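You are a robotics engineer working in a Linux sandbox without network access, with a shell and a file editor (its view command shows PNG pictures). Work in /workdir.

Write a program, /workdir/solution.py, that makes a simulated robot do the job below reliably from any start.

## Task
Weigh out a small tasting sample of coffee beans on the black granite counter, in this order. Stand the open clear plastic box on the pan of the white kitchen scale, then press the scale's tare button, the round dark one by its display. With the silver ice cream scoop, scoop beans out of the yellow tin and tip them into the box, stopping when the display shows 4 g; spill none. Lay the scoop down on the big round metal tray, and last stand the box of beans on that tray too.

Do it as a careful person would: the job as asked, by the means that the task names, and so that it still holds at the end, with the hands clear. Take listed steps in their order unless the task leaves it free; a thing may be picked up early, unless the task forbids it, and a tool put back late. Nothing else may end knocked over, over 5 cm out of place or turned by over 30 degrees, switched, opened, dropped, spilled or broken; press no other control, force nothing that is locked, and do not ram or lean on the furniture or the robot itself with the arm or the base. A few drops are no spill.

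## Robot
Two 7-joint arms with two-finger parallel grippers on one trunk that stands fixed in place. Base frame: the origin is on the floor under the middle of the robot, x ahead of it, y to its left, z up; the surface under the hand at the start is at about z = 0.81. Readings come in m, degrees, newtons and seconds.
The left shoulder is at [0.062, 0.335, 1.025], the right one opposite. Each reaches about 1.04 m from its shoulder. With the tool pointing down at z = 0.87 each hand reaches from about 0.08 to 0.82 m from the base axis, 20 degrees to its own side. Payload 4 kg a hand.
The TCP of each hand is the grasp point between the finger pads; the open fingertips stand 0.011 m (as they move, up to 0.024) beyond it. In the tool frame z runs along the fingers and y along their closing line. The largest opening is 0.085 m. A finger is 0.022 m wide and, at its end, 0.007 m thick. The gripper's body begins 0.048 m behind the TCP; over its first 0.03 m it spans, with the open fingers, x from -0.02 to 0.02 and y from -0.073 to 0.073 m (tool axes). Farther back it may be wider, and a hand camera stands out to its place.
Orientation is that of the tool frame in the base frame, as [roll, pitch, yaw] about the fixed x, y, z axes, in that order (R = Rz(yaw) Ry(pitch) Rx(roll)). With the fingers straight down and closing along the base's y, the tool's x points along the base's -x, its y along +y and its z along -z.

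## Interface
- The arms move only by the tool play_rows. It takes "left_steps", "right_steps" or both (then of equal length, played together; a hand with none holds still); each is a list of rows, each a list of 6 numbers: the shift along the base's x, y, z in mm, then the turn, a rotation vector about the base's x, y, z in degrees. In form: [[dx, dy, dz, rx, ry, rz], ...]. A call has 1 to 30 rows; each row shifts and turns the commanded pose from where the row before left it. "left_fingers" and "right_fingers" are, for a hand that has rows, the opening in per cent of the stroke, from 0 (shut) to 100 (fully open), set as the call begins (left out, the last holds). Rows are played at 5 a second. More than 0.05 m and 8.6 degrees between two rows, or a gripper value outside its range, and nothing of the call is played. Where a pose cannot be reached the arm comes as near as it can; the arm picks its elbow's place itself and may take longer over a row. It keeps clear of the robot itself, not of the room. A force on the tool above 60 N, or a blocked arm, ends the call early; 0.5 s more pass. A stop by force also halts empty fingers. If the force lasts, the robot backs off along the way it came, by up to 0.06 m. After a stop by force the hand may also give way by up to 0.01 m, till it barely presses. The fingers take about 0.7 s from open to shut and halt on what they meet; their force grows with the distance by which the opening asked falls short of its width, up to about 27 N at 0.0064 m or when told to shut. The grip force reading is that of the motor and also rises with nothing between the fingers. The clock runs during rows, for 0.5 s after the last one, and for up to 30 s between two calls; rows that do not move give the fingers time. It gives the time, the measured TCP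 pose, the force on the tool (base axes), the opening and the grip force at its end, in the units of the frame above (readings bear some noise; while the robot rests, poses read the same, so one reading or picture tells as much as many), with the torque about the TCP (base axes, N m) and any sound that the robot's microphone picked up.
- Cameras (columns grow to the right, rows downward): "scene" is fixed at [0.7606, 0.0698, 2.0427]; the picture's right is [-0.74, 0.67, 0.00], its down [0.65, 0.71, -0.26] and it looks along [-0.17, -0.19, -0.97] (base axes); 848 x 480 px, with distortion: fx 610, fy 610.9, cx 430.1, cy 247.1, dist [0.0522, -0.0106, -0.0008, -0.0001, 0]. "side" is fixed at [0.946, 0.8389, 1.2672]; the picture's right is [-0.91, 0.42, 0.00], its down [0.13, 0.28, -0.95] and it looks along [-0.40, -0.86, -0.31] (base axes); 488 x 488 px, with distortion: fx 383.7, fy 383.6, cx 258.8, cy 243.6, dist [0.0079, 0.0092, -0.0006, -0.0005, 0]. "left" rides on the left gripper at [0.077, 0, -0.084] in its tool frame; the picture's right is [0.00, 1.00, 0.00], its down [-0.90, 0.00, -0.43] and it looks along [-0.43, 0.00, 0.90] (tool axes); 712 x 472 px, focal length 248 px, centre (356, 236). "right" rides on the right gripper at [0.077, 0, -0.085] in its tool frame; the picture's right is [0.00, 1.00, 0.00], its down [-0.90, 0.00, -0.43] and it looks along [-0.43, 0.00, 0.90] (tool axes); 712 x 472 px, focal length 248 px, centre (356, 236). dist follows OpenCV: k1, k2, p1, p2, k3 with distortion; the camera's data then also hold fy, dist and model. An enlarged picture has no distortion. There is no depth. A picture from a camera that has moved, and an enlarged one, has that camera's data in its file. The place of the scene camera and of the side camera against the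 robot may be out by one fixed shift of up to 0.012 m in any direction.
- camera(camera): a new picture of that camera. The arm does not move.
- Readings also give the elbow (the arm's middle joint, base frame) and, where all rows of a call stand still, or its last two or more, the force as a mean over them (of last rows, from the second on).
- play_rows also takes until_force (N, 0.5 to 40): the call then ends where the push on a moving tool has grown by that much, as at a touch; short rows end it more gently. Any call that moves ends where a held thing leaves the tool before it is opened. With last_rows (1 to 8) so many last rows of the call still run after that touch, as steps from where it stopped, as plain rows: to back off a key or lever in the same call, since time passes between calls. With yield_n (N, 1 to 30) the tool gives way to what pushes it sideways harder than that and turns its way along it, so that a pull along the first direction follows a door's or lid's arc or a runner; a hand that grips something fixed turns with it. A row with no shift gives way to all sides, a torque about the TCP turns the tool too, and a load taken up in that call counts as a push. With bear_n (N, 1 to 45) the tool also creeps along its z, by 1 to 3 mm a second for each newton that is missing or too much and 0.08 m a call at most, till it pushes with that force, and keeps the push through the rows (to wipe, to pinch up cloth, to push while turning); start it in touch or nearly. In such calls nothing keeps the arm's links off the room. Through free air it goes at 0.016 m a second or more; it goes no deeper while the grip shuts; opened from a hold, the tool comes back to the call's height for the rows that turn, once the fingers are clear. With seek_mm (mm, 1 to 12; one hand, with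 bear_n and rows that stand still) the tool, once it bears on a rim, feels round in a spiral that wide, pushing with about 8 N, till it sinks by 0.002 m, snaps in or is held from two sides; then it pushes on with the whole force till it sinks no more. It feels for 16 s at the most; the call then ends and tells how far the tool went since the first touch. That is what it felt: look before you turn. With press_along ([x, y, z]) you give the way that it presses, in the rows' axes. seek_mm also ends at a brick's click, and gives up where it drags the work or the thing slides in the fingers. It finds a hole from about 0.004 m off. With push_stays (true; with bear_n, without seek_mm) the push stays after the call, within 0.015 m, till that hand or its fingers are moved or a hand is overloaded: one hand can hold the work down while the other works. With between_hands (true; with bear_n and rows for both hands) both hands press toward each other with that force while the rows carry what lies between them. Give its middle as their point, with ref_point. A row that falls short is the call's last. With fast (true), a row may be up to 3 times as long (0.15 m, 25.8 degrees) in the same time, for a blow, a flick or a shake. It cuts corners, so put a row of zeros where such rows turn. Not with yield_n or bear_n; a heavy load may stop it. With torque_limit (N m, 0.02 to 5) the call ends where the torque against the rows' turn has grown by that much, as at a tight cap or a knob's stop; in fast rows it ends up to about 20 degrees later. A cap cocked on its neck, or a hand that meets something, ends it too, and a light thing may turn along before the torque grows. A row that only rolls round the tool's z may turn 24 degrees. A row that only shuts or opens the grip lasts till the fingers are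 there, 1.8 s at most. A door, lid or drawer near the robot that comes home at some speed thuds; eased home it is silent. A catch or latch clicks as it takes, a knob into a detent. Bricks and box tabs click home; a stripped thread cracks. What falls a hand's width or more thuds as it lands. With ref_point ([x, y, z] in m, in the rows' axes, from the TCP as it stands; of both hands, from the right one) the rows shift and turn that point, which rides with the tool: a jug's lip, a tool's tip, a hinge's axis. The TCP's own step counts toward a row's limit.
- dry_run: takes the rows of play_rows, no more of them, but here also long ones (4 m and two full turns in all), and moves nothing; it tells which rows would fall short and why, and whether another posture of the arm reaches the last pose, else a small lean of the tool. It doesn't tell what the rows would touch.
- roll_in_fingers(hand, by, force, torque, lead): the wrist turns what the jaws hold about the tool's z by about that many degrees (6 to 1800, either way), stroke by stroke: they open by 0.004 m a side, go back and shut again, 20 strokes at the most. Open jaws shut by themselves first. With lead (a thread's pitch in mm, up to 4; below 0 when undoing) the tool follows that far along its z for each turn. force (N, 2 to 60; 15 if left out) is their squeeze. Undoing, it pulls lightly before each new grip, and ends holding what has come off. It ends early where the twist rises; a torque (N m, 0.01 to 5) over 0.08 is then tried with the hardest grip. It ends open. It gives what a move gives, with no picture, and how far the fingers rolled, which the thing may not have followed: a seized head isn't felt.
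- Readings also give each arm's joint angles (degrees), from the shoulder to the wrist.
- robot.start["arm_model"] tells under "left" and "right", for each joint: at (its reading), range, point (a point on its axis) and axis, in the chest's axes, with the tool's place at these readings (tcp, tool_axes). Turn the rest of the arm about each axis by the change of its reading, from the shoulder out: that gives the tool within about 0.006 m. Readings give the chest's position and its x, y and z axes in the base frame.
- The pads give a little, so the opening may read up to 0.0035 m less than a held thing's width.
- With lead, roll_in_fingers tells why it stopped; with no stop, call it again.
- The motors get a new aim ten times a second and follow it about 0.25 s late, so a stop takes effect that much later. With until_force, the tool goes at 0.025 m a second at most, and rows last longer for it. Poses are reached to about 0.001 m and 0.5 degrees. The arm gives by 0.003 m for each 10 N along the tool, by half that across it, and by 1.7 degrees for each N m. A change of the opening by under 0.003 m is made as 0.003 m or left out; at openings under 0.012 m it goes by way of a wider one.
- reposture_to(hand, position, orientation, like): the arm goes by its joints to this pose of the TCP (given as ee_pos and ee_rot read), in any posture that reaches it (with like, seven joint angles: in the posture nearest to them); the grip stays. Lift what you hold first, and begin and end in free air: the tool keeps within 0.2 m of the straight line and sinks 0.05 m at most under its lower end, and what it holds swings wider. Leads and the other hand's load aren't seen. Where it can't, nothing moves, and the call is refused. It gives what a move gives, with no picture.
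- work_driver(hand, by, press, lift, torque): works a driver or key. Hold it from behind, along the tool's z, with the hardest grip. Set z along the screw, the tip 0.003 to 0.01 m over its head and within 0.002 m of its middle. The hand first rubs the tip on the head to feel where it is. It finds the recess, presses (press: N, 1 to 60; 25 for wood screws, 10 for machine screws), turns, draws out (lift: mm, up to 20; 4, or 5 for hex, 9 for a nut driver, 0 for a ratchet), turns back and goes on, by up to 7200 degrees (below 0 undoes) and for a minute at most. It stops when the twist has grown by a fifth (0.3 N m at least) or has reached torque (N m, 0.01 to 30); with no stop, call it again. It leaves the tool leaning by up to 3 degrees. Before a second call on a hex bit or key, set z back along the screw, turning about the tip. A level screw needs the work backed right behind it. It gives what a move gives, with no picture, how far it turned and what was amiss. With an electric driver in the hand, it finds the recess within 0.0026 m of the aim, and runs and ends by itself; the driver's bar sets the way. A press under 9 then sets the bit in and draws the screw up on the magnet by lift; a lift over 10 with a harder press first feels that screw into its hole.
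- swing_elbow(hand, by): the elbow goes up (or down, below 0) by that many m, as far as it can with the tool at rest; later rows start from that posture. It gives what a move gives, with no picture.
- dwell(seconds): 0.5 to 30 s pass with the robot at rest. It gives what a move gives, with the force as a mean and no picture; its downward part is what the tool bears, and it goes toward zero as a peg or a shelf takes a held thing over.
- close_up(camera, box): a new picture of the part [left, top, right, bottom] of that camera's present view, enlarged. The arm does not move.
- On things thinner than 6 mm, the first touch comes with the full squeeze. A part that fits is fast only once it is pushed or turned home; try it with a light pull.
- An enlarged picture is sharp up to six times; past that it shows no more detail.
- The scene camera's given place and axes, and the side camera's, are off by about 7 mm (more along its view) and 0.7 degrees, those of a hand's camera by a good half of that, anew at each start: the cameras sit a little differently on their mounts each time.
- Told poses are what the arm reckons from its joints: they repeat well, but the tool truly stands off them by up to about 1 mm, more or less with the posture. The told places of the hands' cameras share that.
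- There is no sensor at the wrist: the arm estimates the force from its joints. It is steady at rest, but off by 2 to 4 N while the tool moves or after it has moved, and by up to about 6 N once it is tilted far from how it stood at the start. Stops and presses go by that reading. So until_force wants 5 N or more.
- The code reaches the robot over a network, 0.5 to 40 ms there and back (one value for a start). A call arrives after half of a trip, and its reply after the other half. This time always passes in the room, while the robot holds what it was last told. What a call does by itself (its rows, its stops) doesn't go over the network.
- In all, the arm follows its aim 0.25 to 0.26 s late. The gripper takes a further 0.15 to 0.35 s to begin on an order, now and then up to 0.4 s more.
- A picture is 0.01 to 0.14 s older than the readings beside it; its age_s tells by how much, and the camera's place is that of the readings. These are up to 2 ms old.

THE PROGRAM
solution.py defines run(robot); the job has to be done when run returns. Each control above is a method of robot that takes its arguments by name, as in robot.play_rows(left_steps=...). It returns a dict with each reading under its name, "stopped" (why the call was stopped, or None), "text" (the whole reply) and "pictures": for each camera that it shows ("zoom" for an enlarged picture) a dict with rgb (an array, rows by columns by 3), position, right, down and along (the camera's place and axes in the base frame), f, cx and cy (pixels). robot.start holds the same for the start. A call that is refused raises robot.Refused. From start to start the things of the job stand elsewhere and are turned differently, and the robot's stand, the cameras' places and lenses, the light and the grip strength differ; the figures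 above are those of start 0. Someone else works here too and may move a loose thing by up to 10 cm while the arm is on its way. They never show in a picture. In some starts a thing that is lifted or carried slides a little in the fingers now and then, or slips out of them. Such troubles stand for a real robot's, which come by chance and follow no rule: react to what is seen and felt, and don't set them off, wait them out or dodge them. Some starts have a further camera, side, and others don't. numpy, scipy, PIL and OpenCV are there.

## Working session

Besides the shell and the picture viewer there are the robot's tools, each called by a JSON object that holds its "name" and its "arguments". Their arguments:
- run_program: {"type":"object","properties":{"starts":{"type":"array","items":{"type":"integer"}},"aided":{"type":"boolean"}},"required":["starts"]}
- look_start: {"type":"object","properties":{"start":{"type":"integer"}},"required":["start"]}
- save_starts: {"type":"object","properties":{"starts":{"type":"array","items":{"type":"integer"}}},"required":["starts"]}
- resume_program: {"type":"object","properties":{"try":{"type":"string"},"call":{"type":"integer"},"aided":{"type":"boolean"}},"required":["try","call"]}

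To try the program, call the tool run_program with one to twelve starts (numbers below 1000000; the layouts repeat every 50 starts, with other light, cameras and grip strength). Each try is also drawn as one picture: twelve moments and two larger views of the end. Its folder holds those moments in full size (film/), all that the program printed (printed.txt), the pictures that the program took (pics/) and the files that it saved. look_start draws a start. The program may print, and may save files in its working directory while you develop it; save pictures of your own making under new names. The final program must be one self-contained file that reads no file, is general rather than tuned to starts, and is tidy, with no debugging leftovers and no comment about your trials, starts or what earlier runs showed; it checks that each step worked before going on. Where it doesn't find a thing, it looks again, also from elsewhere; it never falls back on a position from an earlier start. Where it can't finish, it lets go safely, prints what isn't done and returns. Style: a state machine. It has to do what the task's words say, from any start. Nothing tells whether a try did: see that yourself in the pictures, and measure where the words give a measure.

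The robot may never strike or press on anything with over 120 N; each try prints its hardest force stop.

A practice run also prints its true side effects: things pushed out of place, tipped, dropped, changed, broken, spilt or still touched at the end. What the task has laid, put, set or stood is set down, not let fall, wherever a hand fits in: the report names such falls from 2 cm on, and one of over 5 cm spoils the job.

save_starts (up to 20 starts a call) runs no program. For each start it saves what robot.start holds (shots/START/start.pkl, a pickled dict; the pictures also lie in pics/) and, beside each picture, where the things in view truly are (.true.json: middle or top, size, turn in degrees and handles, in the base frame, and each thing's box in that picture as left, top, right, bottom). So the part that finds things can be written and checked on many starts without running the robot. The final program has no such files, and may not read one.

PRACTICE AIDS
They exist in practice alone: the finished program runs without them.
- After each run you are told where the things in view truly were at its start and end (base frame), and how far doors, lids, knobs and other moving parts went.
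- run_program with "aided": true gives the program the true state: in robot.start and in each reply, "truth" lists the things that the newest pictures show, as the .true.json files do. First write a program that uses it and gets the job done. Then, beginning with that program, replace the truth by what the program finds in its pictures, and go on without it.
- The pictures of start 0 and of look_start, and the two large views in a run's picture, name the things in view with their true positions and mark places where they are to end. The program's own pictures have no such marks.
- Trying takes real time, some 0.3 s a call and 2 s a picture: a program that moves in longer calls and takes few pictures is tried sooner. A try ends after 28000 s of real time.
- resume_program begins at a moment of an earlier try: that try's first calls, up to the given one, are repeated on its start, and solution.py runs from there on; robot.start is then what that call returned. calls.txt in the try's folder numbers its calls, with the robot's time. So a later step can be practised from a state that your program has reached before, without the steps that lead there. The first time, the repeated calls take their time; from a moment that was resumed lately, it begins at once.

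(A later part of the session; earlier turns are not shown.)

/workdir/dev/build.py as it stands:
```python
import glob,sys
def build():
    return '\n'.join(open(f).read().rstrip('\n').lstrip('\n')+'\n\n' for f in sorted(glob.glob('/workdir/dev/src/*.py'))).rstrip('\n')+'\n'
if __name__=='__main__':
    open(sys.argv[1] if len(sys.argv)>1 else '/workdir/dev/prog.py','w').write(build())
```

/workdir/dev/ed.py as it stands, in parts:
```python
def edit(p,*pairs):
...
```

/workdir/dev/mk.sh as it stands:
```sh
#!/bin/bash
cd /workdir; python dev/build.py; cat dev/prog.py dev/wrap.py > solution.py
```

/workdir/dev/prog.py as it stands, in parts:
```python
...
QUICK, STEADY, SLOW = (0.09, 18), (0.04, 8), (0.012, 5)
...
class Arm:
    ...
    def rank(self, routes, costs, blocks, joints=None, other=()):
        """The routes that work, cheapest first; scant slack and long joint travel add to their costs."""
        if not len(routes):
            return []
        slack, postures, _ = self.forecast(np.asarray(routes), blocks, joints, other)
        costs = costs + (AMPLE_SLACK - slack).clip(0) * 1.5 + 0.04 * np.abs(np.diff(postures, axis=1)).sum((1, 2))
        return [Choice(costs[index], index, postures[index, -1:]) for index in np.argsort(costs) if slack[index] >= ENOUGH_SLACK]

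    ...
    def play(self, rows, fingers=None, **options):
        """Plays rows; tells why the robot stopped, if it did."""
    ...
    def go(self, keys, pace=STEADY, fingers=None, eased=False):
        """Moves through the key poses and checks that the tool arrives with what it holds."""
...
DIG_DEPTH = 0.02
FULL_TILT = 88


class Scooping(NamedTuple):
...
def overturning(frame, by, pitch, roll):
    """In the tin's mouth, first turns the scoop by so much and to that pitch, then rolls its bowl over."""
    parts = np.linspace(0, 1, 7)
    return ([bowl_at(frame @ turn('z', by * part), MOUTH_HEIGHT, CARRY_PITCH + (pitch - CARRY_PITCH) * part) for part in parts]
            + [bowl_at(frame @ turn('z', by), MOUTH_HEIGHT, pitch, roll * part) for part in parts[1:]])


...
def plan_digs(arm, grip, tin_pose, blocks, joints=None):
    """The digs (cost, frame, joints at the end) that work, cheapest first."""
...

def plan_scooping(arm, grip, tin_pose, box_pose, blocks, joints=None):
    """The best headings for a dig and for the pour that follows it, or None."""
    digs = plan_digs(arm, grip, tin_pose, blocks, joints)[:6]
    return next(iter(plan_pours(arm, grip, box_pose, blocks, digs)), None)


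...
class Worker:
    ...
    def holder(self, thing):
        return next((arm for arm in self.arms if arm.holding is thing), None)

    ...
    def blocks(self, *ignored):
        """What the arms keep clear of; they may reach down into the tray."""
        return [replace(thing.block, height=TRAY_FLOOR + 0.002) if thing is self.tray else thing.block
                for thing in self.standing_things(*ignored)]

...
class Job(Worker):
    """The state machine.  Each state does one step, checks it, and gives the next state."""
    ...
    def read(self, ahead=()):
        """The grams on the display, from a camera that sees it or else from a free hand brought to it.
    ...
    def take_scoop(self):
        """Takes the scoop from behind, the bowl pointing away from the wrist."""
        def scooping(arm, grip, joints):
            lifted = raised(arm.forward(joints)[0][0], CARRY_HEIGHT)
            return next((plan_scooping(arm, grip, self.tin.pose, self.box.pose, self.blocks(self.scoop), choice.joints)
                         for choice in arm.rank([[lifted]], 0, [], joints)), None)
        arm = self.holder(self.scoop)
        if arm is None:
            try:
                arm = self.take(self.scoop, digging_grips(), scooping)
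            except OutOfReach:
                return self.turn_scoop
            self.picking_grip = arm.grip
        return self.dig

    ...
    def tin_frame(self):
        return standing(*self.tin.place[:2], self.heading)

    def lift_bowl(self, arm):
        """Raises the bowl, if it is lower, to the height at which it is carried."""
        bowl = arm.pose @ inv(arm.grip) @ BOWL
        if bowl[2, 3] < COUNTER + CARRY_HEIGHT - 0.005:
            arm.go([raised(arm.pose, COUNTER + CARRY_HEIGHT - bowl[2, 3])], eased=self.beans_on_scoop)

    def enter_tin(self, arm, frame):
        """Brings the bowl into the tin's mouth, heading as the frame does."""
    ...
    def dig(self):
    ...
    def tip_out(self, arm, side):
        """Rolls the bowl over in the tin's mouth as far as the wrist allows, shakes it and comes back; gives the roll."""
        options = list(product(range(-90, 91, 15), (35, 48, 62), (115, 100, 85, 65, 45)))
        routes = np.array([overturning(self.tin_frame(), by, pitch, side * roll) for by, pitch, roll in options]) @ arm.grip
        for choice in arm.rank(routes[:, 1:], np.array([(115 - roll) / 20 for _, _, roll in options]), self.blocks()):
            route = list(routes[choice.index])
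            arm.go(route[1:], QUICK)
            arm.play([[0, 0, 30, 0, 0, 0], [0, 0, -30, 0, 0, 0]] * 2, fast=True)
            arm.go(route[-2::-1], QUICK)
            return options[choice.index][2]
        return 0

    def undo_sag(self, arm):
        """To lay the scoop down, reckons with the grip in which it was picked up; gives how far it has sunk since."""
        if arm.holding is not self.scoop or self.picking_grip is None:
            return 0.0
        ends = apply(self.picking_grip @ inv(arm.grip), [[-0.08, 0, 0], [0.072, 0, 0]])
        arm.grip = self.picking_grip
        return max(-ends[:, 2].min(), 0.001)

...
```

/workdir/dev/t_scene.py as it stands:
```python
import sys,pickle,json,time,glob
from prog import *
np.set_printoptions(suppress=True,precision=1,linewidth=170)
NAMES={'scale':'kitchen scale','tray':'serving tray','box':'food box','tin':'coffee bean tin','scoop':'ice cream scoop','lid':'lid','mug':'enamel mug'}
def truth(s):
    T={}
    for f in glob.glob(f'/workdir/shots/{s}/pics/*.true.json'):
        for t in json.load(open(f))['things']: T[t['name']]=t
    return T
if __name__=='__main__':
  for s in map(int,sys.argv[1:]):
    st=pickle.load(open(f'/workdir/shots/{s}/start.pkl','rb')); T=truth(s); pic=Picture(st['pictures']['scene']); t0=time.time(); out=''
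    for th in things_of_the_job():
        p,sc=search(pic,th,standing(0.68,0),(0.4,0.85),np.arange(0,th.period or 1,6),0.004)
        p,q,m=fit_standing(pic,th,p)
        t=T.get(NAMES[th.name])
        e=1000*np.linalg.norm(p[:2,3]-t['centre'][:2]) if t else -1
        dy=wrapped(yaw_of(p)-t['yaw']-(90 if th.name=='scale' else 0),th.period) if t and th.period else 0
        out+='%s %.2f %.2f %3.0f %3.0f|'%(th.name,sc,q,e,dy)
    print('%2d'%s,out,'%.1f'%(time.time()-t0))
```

```bash
cd /workdir; cat /tmp/dbg.py; cat dev/fake.py; cat dev/wrap.py; OMP_NUM_THREADS=1 python /tmp/dbg.py 13 2>&1 | tail -60 | cut -c1-200
```

```text
import sys; sys.path.insert(0,'/workdir/dev')
import fake
from fake import *
np.set_printoptions(suppress=True,precision=2,linewidth=200)
_go=Arm.go
def go_(s,keys,*a,**k):
    f=s.forecast(np.array([keys]))
    try: return _go(s,keys,*a,**k)
    finally: print('  go',s.name,len(keys),(1000*keys[-1][:3,3]).round(),np.degrees(s.joints[0]).round(),'fc',f[0],np.degrees(f[1][0,-1]-s.joints[0]).round() if np.abs(f[1][0,-1]-s.joints[0]).max()>0.05 else '',f[2].any())
Arm.go=go_
for n in 'box_to_scale fetch_tin take_scoop turn_scoop dig pour empty_scoop regrip lay_scoop return_tin box_to_tray recover give_up'.split():
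    def w(f,n=n):
        def g(s,*a): print('STATE',n); return f(s,*a)
        g.__name__=n; return g
    setattr(Job,n,w(getattr(Job,n)))
_pp=Worker.plan_put
def pp(s,arm,thing,grip,places,joints=None,sag=0.):
    r=_pp(s,arm,thing,grip,places,joints,sag)
    if joints is None: print('  plan_put',thing.name,len(places),sorted({tuple(p[:2,3].round(2).tolist()) for _,p in places})[:20] if r is None and len(places)<170 else '',r is not None)
    return r
Worker.plan_put=pp
fake.go(int(sys.argv[1]))
"""Kinematic stand-in for the robot, with perception replaced by the truth: tests the planning."""
import sys,time,json,glob,pickle,traceback
sys.path.insert(0,'/workdir/dev')
import prog as S
from prog import *
from t_scene import truth,NAMES
class Fake:
    class Refused(Exception): pass
    def __init__(s,n):
        s.start=pickle.load(open(f'/workdir/shots/{n}/start.pkl','rb')); s.b=Body(s); s.t=0; s.r=dict(s.start); s.b.readings=s.r
        s.q={a.name:a.joints for a in s.b.arms}; s.pics=0
    def out(s):
        for a in s.b.arms:
            T=a.forward(s.q[a.name])[0][0]
            s.r[a.name+'_ee_pos']=T[:3,3].tolist(); s.r[a.name+'_ee_rot']=Rotation.from_matrix(T[:3,:3]).as_euler('xyz',degrees=True).tolist(); s.r[a.name+'_joint angles']=np.degrees(s.q[a.name][0]).tolist()
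        s.r['stopped']=None; s.r['t']=s.t; return dict(s.r)
    def play_rows(s,**k):
        for a in s.b.arms:
            rows=k.get(a.name+'_steps')
            if rows is None: continue
            T=a.forward(s.q[a.name])[0][0]; assert 1<=len(rows)<=30
            for r in rows:
                m=3 if k.get('fast') else 1
                assert norm(r[:3])<=50*m and norm(r[3:])<=8.6*m,r
                T=T.copy(); T[:3,3]+=np.array(r[:3])/1000; T[:3,:3]=Rotation.from_rotvec(r[3:],degrees=True).as_matrix()@T[:3,:3]
                for i in range(3): s.q[a.name]=a.follow(s.q[a.name],T[None])
                s.t+=max(0.2,norm(r[:3])/25 if k.get('until_force') else 0)
            f=k.get(a.name+'_fingers')
            if f is not None:
                s.r[a.name+'_width']=f*0.00085 if f else (0.0265 if s.r[a.name+'_width']>0.045 else 0.007); s.t+=0.8*(len(rows)==1)
        s.t+=0.5; return s.out()
    def reposture_to(s,hand,position,orientation,like): s.q[hand]=np.radians([like]); s.t+=5; s.rep+=1; return s.out()
    rep=0
    def swing_elbow(s,hand,by): return s.out()
    def dwell(s,seconds): s.t+=seconds; return s.out()
    def camera(s,camera): s.pics+=1; return {'pictures':s.start['pictures']}
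    def close_up(s,camera,box): s.pics+=1; return {'pictures':{'zoom':s.start['pictures'][camera]}}
def go(n,verbose=False):
    T=truth(n); robot=Fake(n); log=[]
    class J(Job):
        def spot(s,picture,thing,anywhere=False):
            if thing.pose is None:
                t=T.get(NAMES[thing.name]); sc=T['kitchen scale']; F=standing(*sc['centre'][:2],sc['yaw']+90)
                if t: thing.pose=standing(*t['centre'][:2],t['yaw']+90*(thing.name=='scale'))
                else: thing.pose=F@(shift(0.18,0.44) if thing.name=='mug' else standing(-0.14,-0.4,90,0))
            return True
        def put(s,arm,places,sag=0.):
            th=arm.holding; Job.put(s,arm,places,sag); log.append('%s:%s(%.2f %.2f)'%(arm.name[0],th.name,*th.place[:2]))
    state={'n':0}
    def rd(p,pose):
        d=(pose@DISPLAY.pose@shift(z=0.018))[:3,3]
        if p.opening is None:
            eye=p.pose[:3,3]; sight=np.linspace(d,eye,80)[1:]
            room=min((norm(sight[:,None]-a.postures()[0],axis=-1)-BALL_RADII).min() for a in j.arms)
            if room<0.015:
                log.append('[occl %s]'%('pour' if j.holder(j.scoop) else 'x')); return None
        if 'tare' in ' '.join(j.undone): return 80 if 'box on the scale' in ' '.join(j.undone) else 0
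        state['n']+=1; return min(4,state['n']//6)
    S.read_display=rd; S.measure_grip=lambda p,t,g: g@turn('y',DROOP); S.search=lambda *a:iter([(None,1)]); S.fit=lambda *a:(None,1,1); Eyes.calibrate=lambda s,a,g:g
    S.print=lambda *a: log.append('!'+' '.join(map(str,a)))
    t0=time.process_time(); j=J(robot)
    try: j.run()
    except Exception: log.append(traceback.format_exc()[-900:])
    print(n,'t %.0f cpu %.0f pics %d rep %d'%(robot.t,time.process_time()-t0,robot.pics,robot.rep),'head %s'%(j.heading and round(j.heading)),' '.join(l for i,l in enumerate(log) if i==0 or l!=log[i-1]),flush=True)
DROOP=-1.5
if __name__=='__main__':
    for n in map(int,sys.argv[1:]): go(n)


# ===== development logging
import time as _time, traceback as _tb
np.set_printoptions(suppress=True, precision=1, linewidth=200)
_N = {'scale':'kitchen scale','tray':'serving tray','box':'food box','tin':'coffee bean tin','scoop':'ice cream scoop','lid':'lid','mug':'enamel mug'}
_T = {}
_S = {'n': 0, 't': 0}
def _log(*a): print('[%d %.0fs]' % (_S['n'], _S['t']), *a, flush=True)
def _truth(r):
    for t in r.get('truth') or []: _T[t['name']] = t
_call = Body.call
def _logged_call(self, control, **k):
    _S['n'] += 1
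    r = _call(self, control, **k)
    _S['t'] = r.get('t', _S['t']); _truth(r)
    if r.get('stopped'): _log('  stopped', r['stopped'][:90])
    if control == 'reposture_to': _log('  reposture', k['hand'], np.array(r[k['hand'] + '_joint angles']), np.array(k['like']))
    if 'sound' in r and r['sound']: _log('  sound', r['sound'])
    return r
Body.call = _logged_call
def _err(thing):
    t = _T.get(_N[thing.name])
    if not t: return ''
    return 'err %s yaw %.1f' % (1000 * (thing.place[:2] - t['centre'][:2]), wrapped(yaw_of(thing.pose) - t['yaw'] - 90 * (thing.name == 'scale'), thing.period) if thing.period else 0)
_spot = Worker.spot
def _logged_spot(self, picture, thing, *a, **k):
    ok = _spot(self, picture, thing, *a, **k)
    _log('  spot', thing.name, 'hand' if picture.opening is not None else 'fixed', *(('(%.3f %.3f %.0f)' % (*thing.place[:2], yaw_of(thing.pose)), _err(thing)) if ok else ('NOT SEEN',)))
    return ok
Worker.spot = _logged_spot
_go = Arm.go
def _logged_go(self, keys, *a, **k):
    q = np.degrees(self.forecast(np.array([keys]))[1][0, -1])
    try: return _go(self, keys, *a, **k)
    finally:
        d = np.degrees(self.joints[0]) - q
        _log('  go', self.name, np.round(1000 * keys[-1][:3, 3]).astype(int), 'off %.1f mm %.1f' % (1000 * gap(self.pose, keys[-1])[0], gap(self.pose, keys[-1])[1]), 'w %.1f' % (1000 * self.width),
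             'q', np.round(np.degrees(self.joints[0])).astype(int), *(('FORECAST OFF', np.round(d).astype(int)) if np.abs(d).max() > 6 else ()))
Arm.go = _logged_go
_feel = Arm.feel_toward
def _logged_feel(self, pose, force):
    r = _feel(self, pose, force); _log('  feel', self.name, 'short %.1f' % (1000 * r), self.body.readings[self.name + '_force']); return r
Arm.feel_toward = _logged_feel
_sf = Arm.set_fingers
def _logged_sf(self, o):
    _sf(self, o); _log('  fingers', self.name, o, 'w %.1f' % (1000 * self.width))
Arm.set_fingers = _logged_sf
_rd = read_display
def read_display(*a):
    g = _rd(*a); _log('  display', 'hand' if a[0].opening is not None else 'scene', g); return g
_mg = measure_grip
def measure_grip(picture, tool, grip):
    g = _mg(picture, tool, grip)
    t = _T.get(_N['scoop'])
    if g is None: _log('  grip NOT SEEN')
    else: _log('  grip lean %.1f' % np.degrees(np.arctan2(g[0, 2], -g[2, 2])), 1000 * g[:3, 3], 'err', t and 1000 * ((tool @ inv(g) @ shift(z=0.013))[:3, 3] - t['centre']))
    return g
_cal = Eyes.calibrate
def _logged_cal(self, sightings, guess):
    import pickle
    pose = _cal(self, sightings, guess)
    for c, e in self.errors.items(): _log('  mount', c, len(sightings.get(c, [])), 1000 * e[:3, 3], np.round(rotation_vector(e), 2).tolist())
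    t = _T.get(_N['scale'])
    _log('  scale', t and 1000 * (pose[:2, 3] - t['centre'][:2]), 'rms', [round(1000 * float(np.median(np.abs(m.misses(pose)))), 2) for s in sightings.values() for m in s])
    return pose
Eyes.calibrate = _logged_cal
import functools as _ft
def _state(name):
    f = getattr(Job, name)
    @_ft.wraps(f)
    def g(self, *a, **k):
        _log('STATE', name, 'cpu %.1f' % _time.process_time()); return f(self, *a, **k)
    setattr(Job, name, g)
for _n in 'survey box_to_scale tare fetch_tin take_scoop turn_scoop dig pour empty_scoop check_weight regrip lay_scoop return_tin box_to_tray finish recover give_up'.split():
    if hasattr(Job, _n): _state(_n)
def run(robot):
    _truth(robot.start)
    try: Job(robot).run()
    except Exception: _tb.print_exc(file=__import__('sys').stdout)
  go left 1 [ 565.   21. 1031.] [ 47.  39.  26.  56.  -9.  84. -61.] fc [2.]  False
STATE dig
  go left 1 [ 433.  181. 1031.] [ 57.  17.  39.  93.  -2.  74. -94.] fc [2.]  False
  go left 3 [ 447.  235. 1002.] [ 20.  22.  35.  98. -35.  81. -50.] fc [2.]  False
  go left 5 [443. 219. 980.] [ 38.  18.  38. 101. -20.  67. -68.] fc [2.]  False
  go left 9 [433. 181. 964.] [ 55.  20.  39. 102.  -8.  62. -89.] fc [2.]  False
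STATE pour
  go left 1 [ 433.  181. 1028.] [ 57.  17.  41.  94.  -5.  73. -90.] fc [2.]  False
  go left 1 [ 583.    1. 1031.] [ 44.  47.  30.  41. -18.  95. -74.] fc [2.]  False
  go left 1 [583.   1. 960.] [ 46.  48.  30.  53. -18.  82. -73.] fc [2.]  False
  go right 3 [568. -76. 879.] [-12.  53. -16.  93. -61.  57. 136.] fc [2.]  False
  go left 8 [583.   1. 960.] [ 46.  48.  29.  53. -17.  82. -73.] fc [2.]  False
  go right 3 [ 280. -710. 1070.] [-45.  18.  22.  81.  -7.  82.  37.] fc [2.]  False
  go left 1 [ 583.    1. 1031.] [ 44.  47.  29.  41. -17.  95. -74.] fc [2.]  False
STATE empty_scoop
  go left 1 [ 547.  228. 1031.] [  41.   36.   54.   71.  -26.   89. -141.] fc [2.]  False
  go left 12 [540. 305. 983.] [-10.  50.  29.  76. -60. 110. -85.] fc [0.59]  False
  go left 12 [547. 228. 964.] [  40.   37.   50.   81.  -27.   77. -139.] fc [0.45]  False
  go left 12 [ 428.  231. 1001.] [ 21.   0.  32. 128. -50.  44. -50.] fc [1.66]  False
  go left 12 [547. 228. 964.] [  41.   37.   51.   81.  -28.   77. -139.] fc [2.]  False
STATE recover
STATE empty_scoop
  go left 1 [ 547.  228. 1031.] [  41.   34.   53.   73.  -25.   87. -141.] fc [2.]  False
  go left 1 [ 547.  228. 1031.] [  41.   34.   53.   73.  -25.   87. -141.] fc [2.]  False
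  go left 12 [543. 283. 983.] [ -2.  44.  32.  78. -55. 103. -93.] fc [1.47]  False
  go left 12 [547. 228. 964.] [  41.   36.   50.   83.  -27.   75. -139.] fc [1.64]  False
  go left 12 [ 428.  231. 1001.] [ 20.   1.  33. 129. -52.  45. -46.] fc [1.63]  False
  go left 12 [547. 228. 964.] [  42.   36.   52.   83.  -28.   75. -138.] fc [2.]  False
STATE recover
STATE empty_scoop
  go left 1 [ 547.  228. 1031.] [  41.   33.   53.   75.  -26.   85. -141.] fc [2.]  False
  go left 1 [ 547.  228. 1031.] [  41.   33.   53.   75.  -26.   85. -141.] fc [2.]  False
  go left 12 [543. 283. 983.] [ -2.  44.  32.  79. -56. 102. -92.] fc [1.52]  False
  go left 12 [547. 228. 964.] [  41.   35.   50.   85.  -28.   73. -138.] fc [1.65]  False
  go left 12 [ 428.  231. 1001.] [ 18.   2.  33. 129. -55.  47. -43.] fc [1.6]  False
  go left 12 [547. 228. 964.] [  42.   35.   51.   85.  -29.   73. -137.] fc [2.]  False
STATE recover
STATE empty_scoop
  go left 1 [ 547.  228. 1031.] [  42.   32.   53.   76.  -26.   83. -140.] fc [2.]  False
  go left 1 [ 547.  228. 1031.] [  42.   32.   53.   76.  -26.   83. -140.] fc [2.]  False
  go left 12 [543. 283. 983.] [ -2.  44.  32.  80. -57. 102. -91.] fc [1.57]  False
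  go left 12 [547. 228. 964.] [  41.   34.   50.   86.  -28.   71. -138.] fc [1.64]  False
  go left 12 [ 428.  231. 1001.] [ 16.   3.  32. 129. -57.  49. -40.] fc [1.57]  False
  go left 12 [547. 228. 964.] [  42.   34.   51.   86.  -29.   71. -137.] fc [2.]  False
STATE give_up
STATE empty_scoop
  go left 1 [ 547.  228. 1031.] [  42.   31.   53.   78.  -26.   81. -140.] fc [2.]  False
  go left 1 [ 547.  228. 1031.] [  42.   31.   53.   78.  -26.   81. -140.] fc [2.]  False
  go left 12 [543. 283. 983.] [ -3.  43.  32.  82. -58. 101. -90.] fc [1.63]  False
  go left 12 [547. 228. 964.] [  41.   33.   49.   88.  -28.   69. -137.] fc [1.6]  False
  go left 12 [ 428.  231. 1001.] [ 13.   4.  31. 130. -59.  51. -37.] fc [1.55]  False
  go left 12 [547. 228. 964.] [  42.   33.   50.   88.  -28.   69. -137.] fc [2.]  False
  go left 1 [ 547.  228. 1031.] [  42.   30.   52.   80.  -25.   79. -140.] fc [2.]  False
  plan_put scoop 120  True
  go left 1 [ 547.  228. 1031.] [  42.   30.   52.   80.  -25.   79. -140.] fc [2.]  False
  go left 1 [610. 330. 942.] [  45.   56.   48.   70.   10.   75. -103.] fc [2.]  False
  go left 1 [610. 330. 880.] [  44.   61.   47.   73.    8.   69. -106.] fc [2.]  False
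STATE return_tin
  go left 3 [ 280.  710. 1070.] [-26.  22.  51.  82. -17.  84.  47.] fc [2.]  False
13 t 327 cpu 12 pics 69 rep 0 head 150 r:box(0.65 0.09) [occl pour] !empty_scoop: the wrist cannot tip the scoop out !give_up: the wrist cannot tip the scoop out l:scoop(0.61 0.39) !Not done: weigh ou
```

```bash
cd /workdir/dev; cat ed.py; python - <<'E'
from ed import edit
edit('src/50_scooping.py', ('''def plan_scooping(arm''', '''def plan_tipping(arm, grip, frame, side, blocks, joints=None):
    """The furthest roll to one side that the wrist allows in the tin's mouth, and the tool's route to it."""
    options = list(product(range(-90, 91, 15), (35, 48, 62), (115, 100, 85, 65, 45)))
    routes = np.array([overturning(frame, by, pitch, side * roll) for by, pitch, roll in options]) @ grip
    for choice in arm.rank(routes, np.array([(115 - roll) / 20 for _, _, roll in options]), blocks, joints):
        return options[choice.index][2], list(routes[choice.index])
    return 0, []


def plan_scooping(arm'''), ('FULL_TILT = 88\n', 'FULL_TILT = 88\nEMPTYING_ROLL = 85\n'))
edit('src/70_job.py',
 ('''        arm = self.holder(self.scoop)
        if arm and self.beans_on_scoop:
            self.lift_bowl(arm)
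            digs = plan_digs(arm, arm.grip, self.tin.pose, self.blocks())
            self.enter_tin(arm, digs[0][1] if digs else self.tin_frame())
            if max(self.tip_out(arm, side) for side in (1, -1)) < FULL_TILT:
''', '''        def rolls_after(dig):
            return sum(plan_tipping(arm, arm.grip, dig[1], side, self.blocks(), dig[2])[0] for side in (1, -1))
        arm = self.holder(self.scoop)
        if arm and self.beans_on_scoop:
            self.lift_bowl(arm)
            digs = plan_digs(arm, arm.grip, self.tin.pose, self.blocks())
            self.enter_tin(arm, max(digs[:12:2], key=rolls_after)[1] if digs else self.tin_frame())
            if max(self.tip_out(arm, side) for side in (1, -1)) < EMPTYING_ROLL:
'''),
 (('        options = list(product(range(-90, 91, 15), (35', '    def undo_sag'), '''        roll, route = plan_tipping(arm, arm.grip, self.tin_frame(), side, self.blocks())
        if route:
            arm.go(route[1:], QUICK)
            arm.play([[0, 0, 30, 0, 0, 0], [0, 0, -30, 0, 0, 0]] * 2, fast=True)
            arm.go(route[-2::-1], QUICK)
        return roll

'''))
E
cd ..; python dev/build.py; grep -n "def tip_out" -A14 dev/prog.py
python - <<'E'
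s=open('/workdir/dev/fake.py').read()
s=s.replace("    state={'n':0}","        def tip_out(s,arm,side):\n            r=Job.tip_out(s,arm,side); log.append('roll%d:%d'%(side,r)); return r\n    state={'n':0}")
open('/workdir/dev/fake.py','w').write(s)
E
(OMP_NUM_THREADS=1 timeout 560 python dev/fake.py $(seq 0 2 29) > /tmp/fe.txt 2>&1 &) ; OMP_NUM_THREADS=1 timeout 560 python dev/fake.py $(seq 1 2 29) > /tmp/fo.txt 2>&1; sleep 8; cat /tmp/fe.txt /tmp/fo.txt | sed 's/\[occl [a-z]*\] //g' | cut -c1-220
```

```text
def edit(p,*pairs):
    p='/workdir/dev/'+p
    s=open(p).read()
    for a,b in pairs:
        if isinstance(a,tuple):
            i=s.index(a[0]); j=s.index(a[1],i) if a[1] else len(s); s=s[:i]+b+s[j:]
        else:
            assert s.count(a)==1,(p,a,s.count(a)); s=s.replace(a,b)
    open(p,'w').write(s)
1638:    def tip_out(self, arm, side):
1639-        """Rolls the bowl over in the tin's mouth as far as the wrist allows, shakes it and comes back; gives the roll."""
1640-        roll, route = plan_tipping(arm, arm.grip, self.tin_frame(), side, self.blocks())
1641-        if route:
1642-            arm.go(route[1:], QUICK)
1643-            arm.play([[0, 0, 30, 0, 0, 0], [0, 0, -30, 0, 0, 0]] * 2, fast=True)
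1644-            arm.go(route[-2::-1], QUICK)
1645-        return roll
1646-
1647-    def undo_sag(self, arm):
1648-        """To lay the scoop down, reckons with the grip in which it was picked up; gives how far it has sunk since."""
1649-        if arm.holding is not self.scoop or self.picking_grip is None:
1650-            return 0.0
1651-        ends = apply(self.picking_grip @ inv(arm.grip), [[-0.08, 0, 0], [0.072, 0, 0]])
1652-        arm.grip = self.picking_grip
0 t 301 cpu 18 pics 73 rep 2 head -105 r:box(0.65 -0.10) l:tin(0.58 0.11) l:scoop(0.47 0.39) roll1:115 roll-1:115 l:scoop(0.77 -0.42) l:tin(0.79 0.08) r:box(0.88 -0.42) !Done.
2 t 254 cpu 12 pics 70 rep 1 head -75 l:box(0.60 0.11) roll1:115 roll-1:115 l:scoop(0.75 -0.42) r:box(0.82 -0.37) !Done.
4 t 256 cpu 14 pics 71 rep 2 head 30 r:box(0.60 0.20) l:scoop(0.58 0.56) roll1:115 roll-1:115 l:scoop(0.81 -0.21) r:box(0.78 -0.29) !Done.
6 t 275 cpu 15 pics 70 rep 2 head 45 r:box(0.60 -0.07) l:scoop(0.68 0.21) roll1:115 roll-1:115 l:scoop(0.68 -0.31) r:scoop(0.78 -0.49) r:box(0.77 -0.62) !Done.
8 t 287 cpu 15 pics 72 rep 1 head 60 r:box(0.60 -0.15) l:scoop(0.51 0.21) roll1:115 roll-1:115 l:scoop(0.54 -0.52) r:scoop(0.69 -0.51) r:box(0.78 -0.53) !Done.
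10 t 291 cpu 13 pics 72 rep 0 head 60 l:box(0.60 0.07) roll1:115 roll-1:115 l:scoop(0.58 0.42) roll1:115 roll-1:115 l:scoop(0.89 -0.21) r:box(0.82 -0.32) !Done.
12 t 279 cpu 14 pics 72 rep 2 head -45 r:box(0.60 -0.04) l:tin(0.58 0.14) roll1:115 roll-1:115 l:scoop(0.70 -0.46) l:tin(0.79 0.21) r:box(0.79 -0.45) !Done.
14 t 276 cpu 15 pics 70 rep 0 head -105 r:box(0.60 0.00) l:scoop(0.58 0.56) roll1:115 roll-1:115 l:scoop(0.54 -0.42) r:scoop(0.71 -0.52) r:box(0.81 -0.53) !Done.
16 t 284 cpu 16 pics 72 rep 3 head -135 r:box(0.65 -0.14) l:scoop(0.65 0.46) roll1:115 roll-1:115 l:scoop(0.58 -0.38) r:scoop(0.76 -0.56) r:box(0.87 -0.47) !Done.
18 t 256 cpu 13 pics 69 rep 1 head 30 l:box(0.60 0.21) l:scoop(0.47 0.60) roll1:115 roll-1:115 l:scoop(0.74 -0.22) r:box(0.74 -0.31) !Done.
20 t 293 cpu 15 pics 71 rep 3 head 30 r:box(0.60 -0.12) l:tin(0.65 0.11) roll1:115 roll-1:115 l:scoop(0.65 -0.35) r:scoop(0.76 -0.53) l:tin(0.73 0.05) r:box(0.82 -0.60) !Done.
22 t 371 cpu 20 pics 79 rep 1 head 45 r:box(0.60 -0.14) r:tin(0.61 -0.31) l:scoop(0.51 0.21) roll1:115 roll-1:115 r:scoop(0.79 -0.24) roll1:115 roll-1:115 r:scoop(0.70 -0.50) r:tin(0.76 -0.06) r:box(0.78 -0.55) !Done.
24 t 251 cpu 12 pics 70 rep 2 head -45 r:box(0.60 0.15) roll1:115 roll-1:115 l:scoop(0.75 -0.38) r:box(0.89 -0.36) !Done.
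26 t 284 cpu 14 pics 71 rep 3 head 30 l:box(0.60 0.18) l:tin(0.61 0.39) l:scoop(0.51 0.63) roll1:115 roll-1:115 l:scoop(0.71 -0.28) l:tin(0.77 0.47) r:box(0.79 -0.24) !Done.
1 t 289 cpu 13 pics 69 rep 2 head 30 r:box(0.65 0.14) l:tin(0.61 0.39) l:scoop(0.51 0.56) roll1:115 roll-1:115 l:scoop(0.74 -0.22) l:tin(0.81 0.20) r:box(0.81 -0.18) !Done.
3 t 282 cpu 13 pics 69 rep 0 head 90 r:box(0.68 -0.00) l:scoop(0.65 0.25) roll1:115 roll-1:115 l:scoop(0.88 -0.27) r:box(0.82 -0.40) !Done.
5 t 248 cpu 12 pics 70 rep 1 head -45 r:box(0.60 0.11) roll1:115 roll-1:115 l:scoop(0.76 -0.27) r:box(0.83 -0.20) !Done.
7 t 291 cpu 14 pics 69 rep 2 head -60 l:box(0.70 0.10) l:tin(0.61 0.42) l:scoop(0.51 0.21) roll1:115 roll-1:115 l:scoop(0.78 -0.36) l:tin(0.90 0.31) r:box(0.88 -0.27) !Done.
9 t 246 cpu 11 pics 70 rep 1 head -45 l:box(0.60 0.13) roll1:115 roll-1:115 l:scoop(0.67 -0.22) r:box(0.77 -0.24) !Done.
11 t 279 cpu 14 pics 72 rep 0 head -90 r:box(0.71 -0.00) l:tin(0.61 0.18) roll1:115 roll-1:115 l:scoop(0.81 -0.36) l:tin(0.87 0.15) r:box(0.93 -0.30) !Done.
13 t 246 cpu 11 pics 68 rep 0 head 45 r:box(0.65 0.09) roll1:115 roll-1:115 l:scoop(0.88 -0.20) r:box(0.81 -0.33) !Done.
15 t 288 cpu 16 pics 74 rep 0 head 45 r:box(0.56 -0.00) l:scoop(0.54 0.42) roll1:115 roll-1:115 l:scoop(0.54 -0.52) r:scoop(0.72 -0.53) r:box(0.80 -0.48) !Done.
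17 t 243 cpu 12 pics 68 rep 2 head 30 r:box(0.60 -0.04) roll1:115 roll-1:115 l:scoop(0.70 -0.49) r:box(0.79 -0.46) !Done.
19 t 269 cpu 14 pics 68 rep 2 head 90 l:box(0.74 -0.10) r:tin(0.61 -0.24) roll1:115 roll-1:115 r:scoop(0.50 0.41) r:tin(0.72 -0.28) l:box(0.58 0.46) !Done.
21 t 292 cpu 14 pics 72 rep 2 head -90 r:box(0.74 -0.00) l:tin(0.61 0.21) roll1:115 roll-1:115 l:scoop(0.80 -0.39) l:tin(0.88 0.24) r:box(0.94 -0.37) !Done.
23 t 266 cpu 13 pics 71 rep 2 head 75 l:box(0.60 0.18) l:scoop(0.75 0.28) roll1:115 roll-1:115 l:scoop(0.76 -0.13) r:box(0.81 -0.26) !Done.
25 t 314 cpu 18 pics 75 rep 0 head -105 r:box(0.79 -0.05) roll1:115 roll-1:115 l:scoop(0.47 0.32) roll1:115 roll-1:115 l:scoop(0.54 -0.17) r:scoop(0.83 -0.40) r:box(0.95 -0.31) !Done.
27 t 246 cpu 12 pics 68 rep 1 head 75 r:box(0.72 -0.00) roll1:115 roll-1:115 l:scoop(0.82 -0.24) r:box(0.82 -0.38) !Done.
29 t 289 cpu 15 pics 69 rep 1 head 15 r:box(0.60 -0.20) r:tin(0.54 -0.03) roll1:115 roll-1:115 l:scoop(0.40 -0.21) r:scoop(0.77 -0.54) r:tin(0.75 -0.03) r:box(0.80 -0.69) !Done.
```

```bash
cd /workdir; dev/mk.sh; cp solution.py dev/sol_020.py; cat dev/log.sh dev/beans.py
```

```text
#!/bin/bash
# compact log of a run
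grep -v "  go \|fingers\|mount\|the force on the tool changed" $1/printed.txt | cut -c1-150 | awk '/  display/{s=s" "$4":"$5; d=1; next} {if(d){print "   DISPLAY" s; s=""; d=0}; print}' | sed 's/hand:/h/g; s/scene:/s/g'
import sys; sys.path.insert(0,'/workdir/dev')
from replay import *
from mont import mont
from pic import ortho
ims=[];labs=[]
for run in sys.argv[1:]:
    P=pictures(run); scale=[s[4] for s in spots(run) if s[2]=='scale' and s[4]][-1]
    c=[int(re.match(r'\[(\d+)',l)[1]) for l in open(run+'/printed.txt') if '  display' in l][-1]
    d=load(P[c]); pan=(standing(*scale)@shift(-0.02))[:3,3]
    ims.append(ortho(d,pan,0.83,(0.095,0.08),0.0004,scale[2])[...,::-1].copy()); labs.append(run[5:])
mont(ims,4,440,'/tmp/m.png',labs)
```

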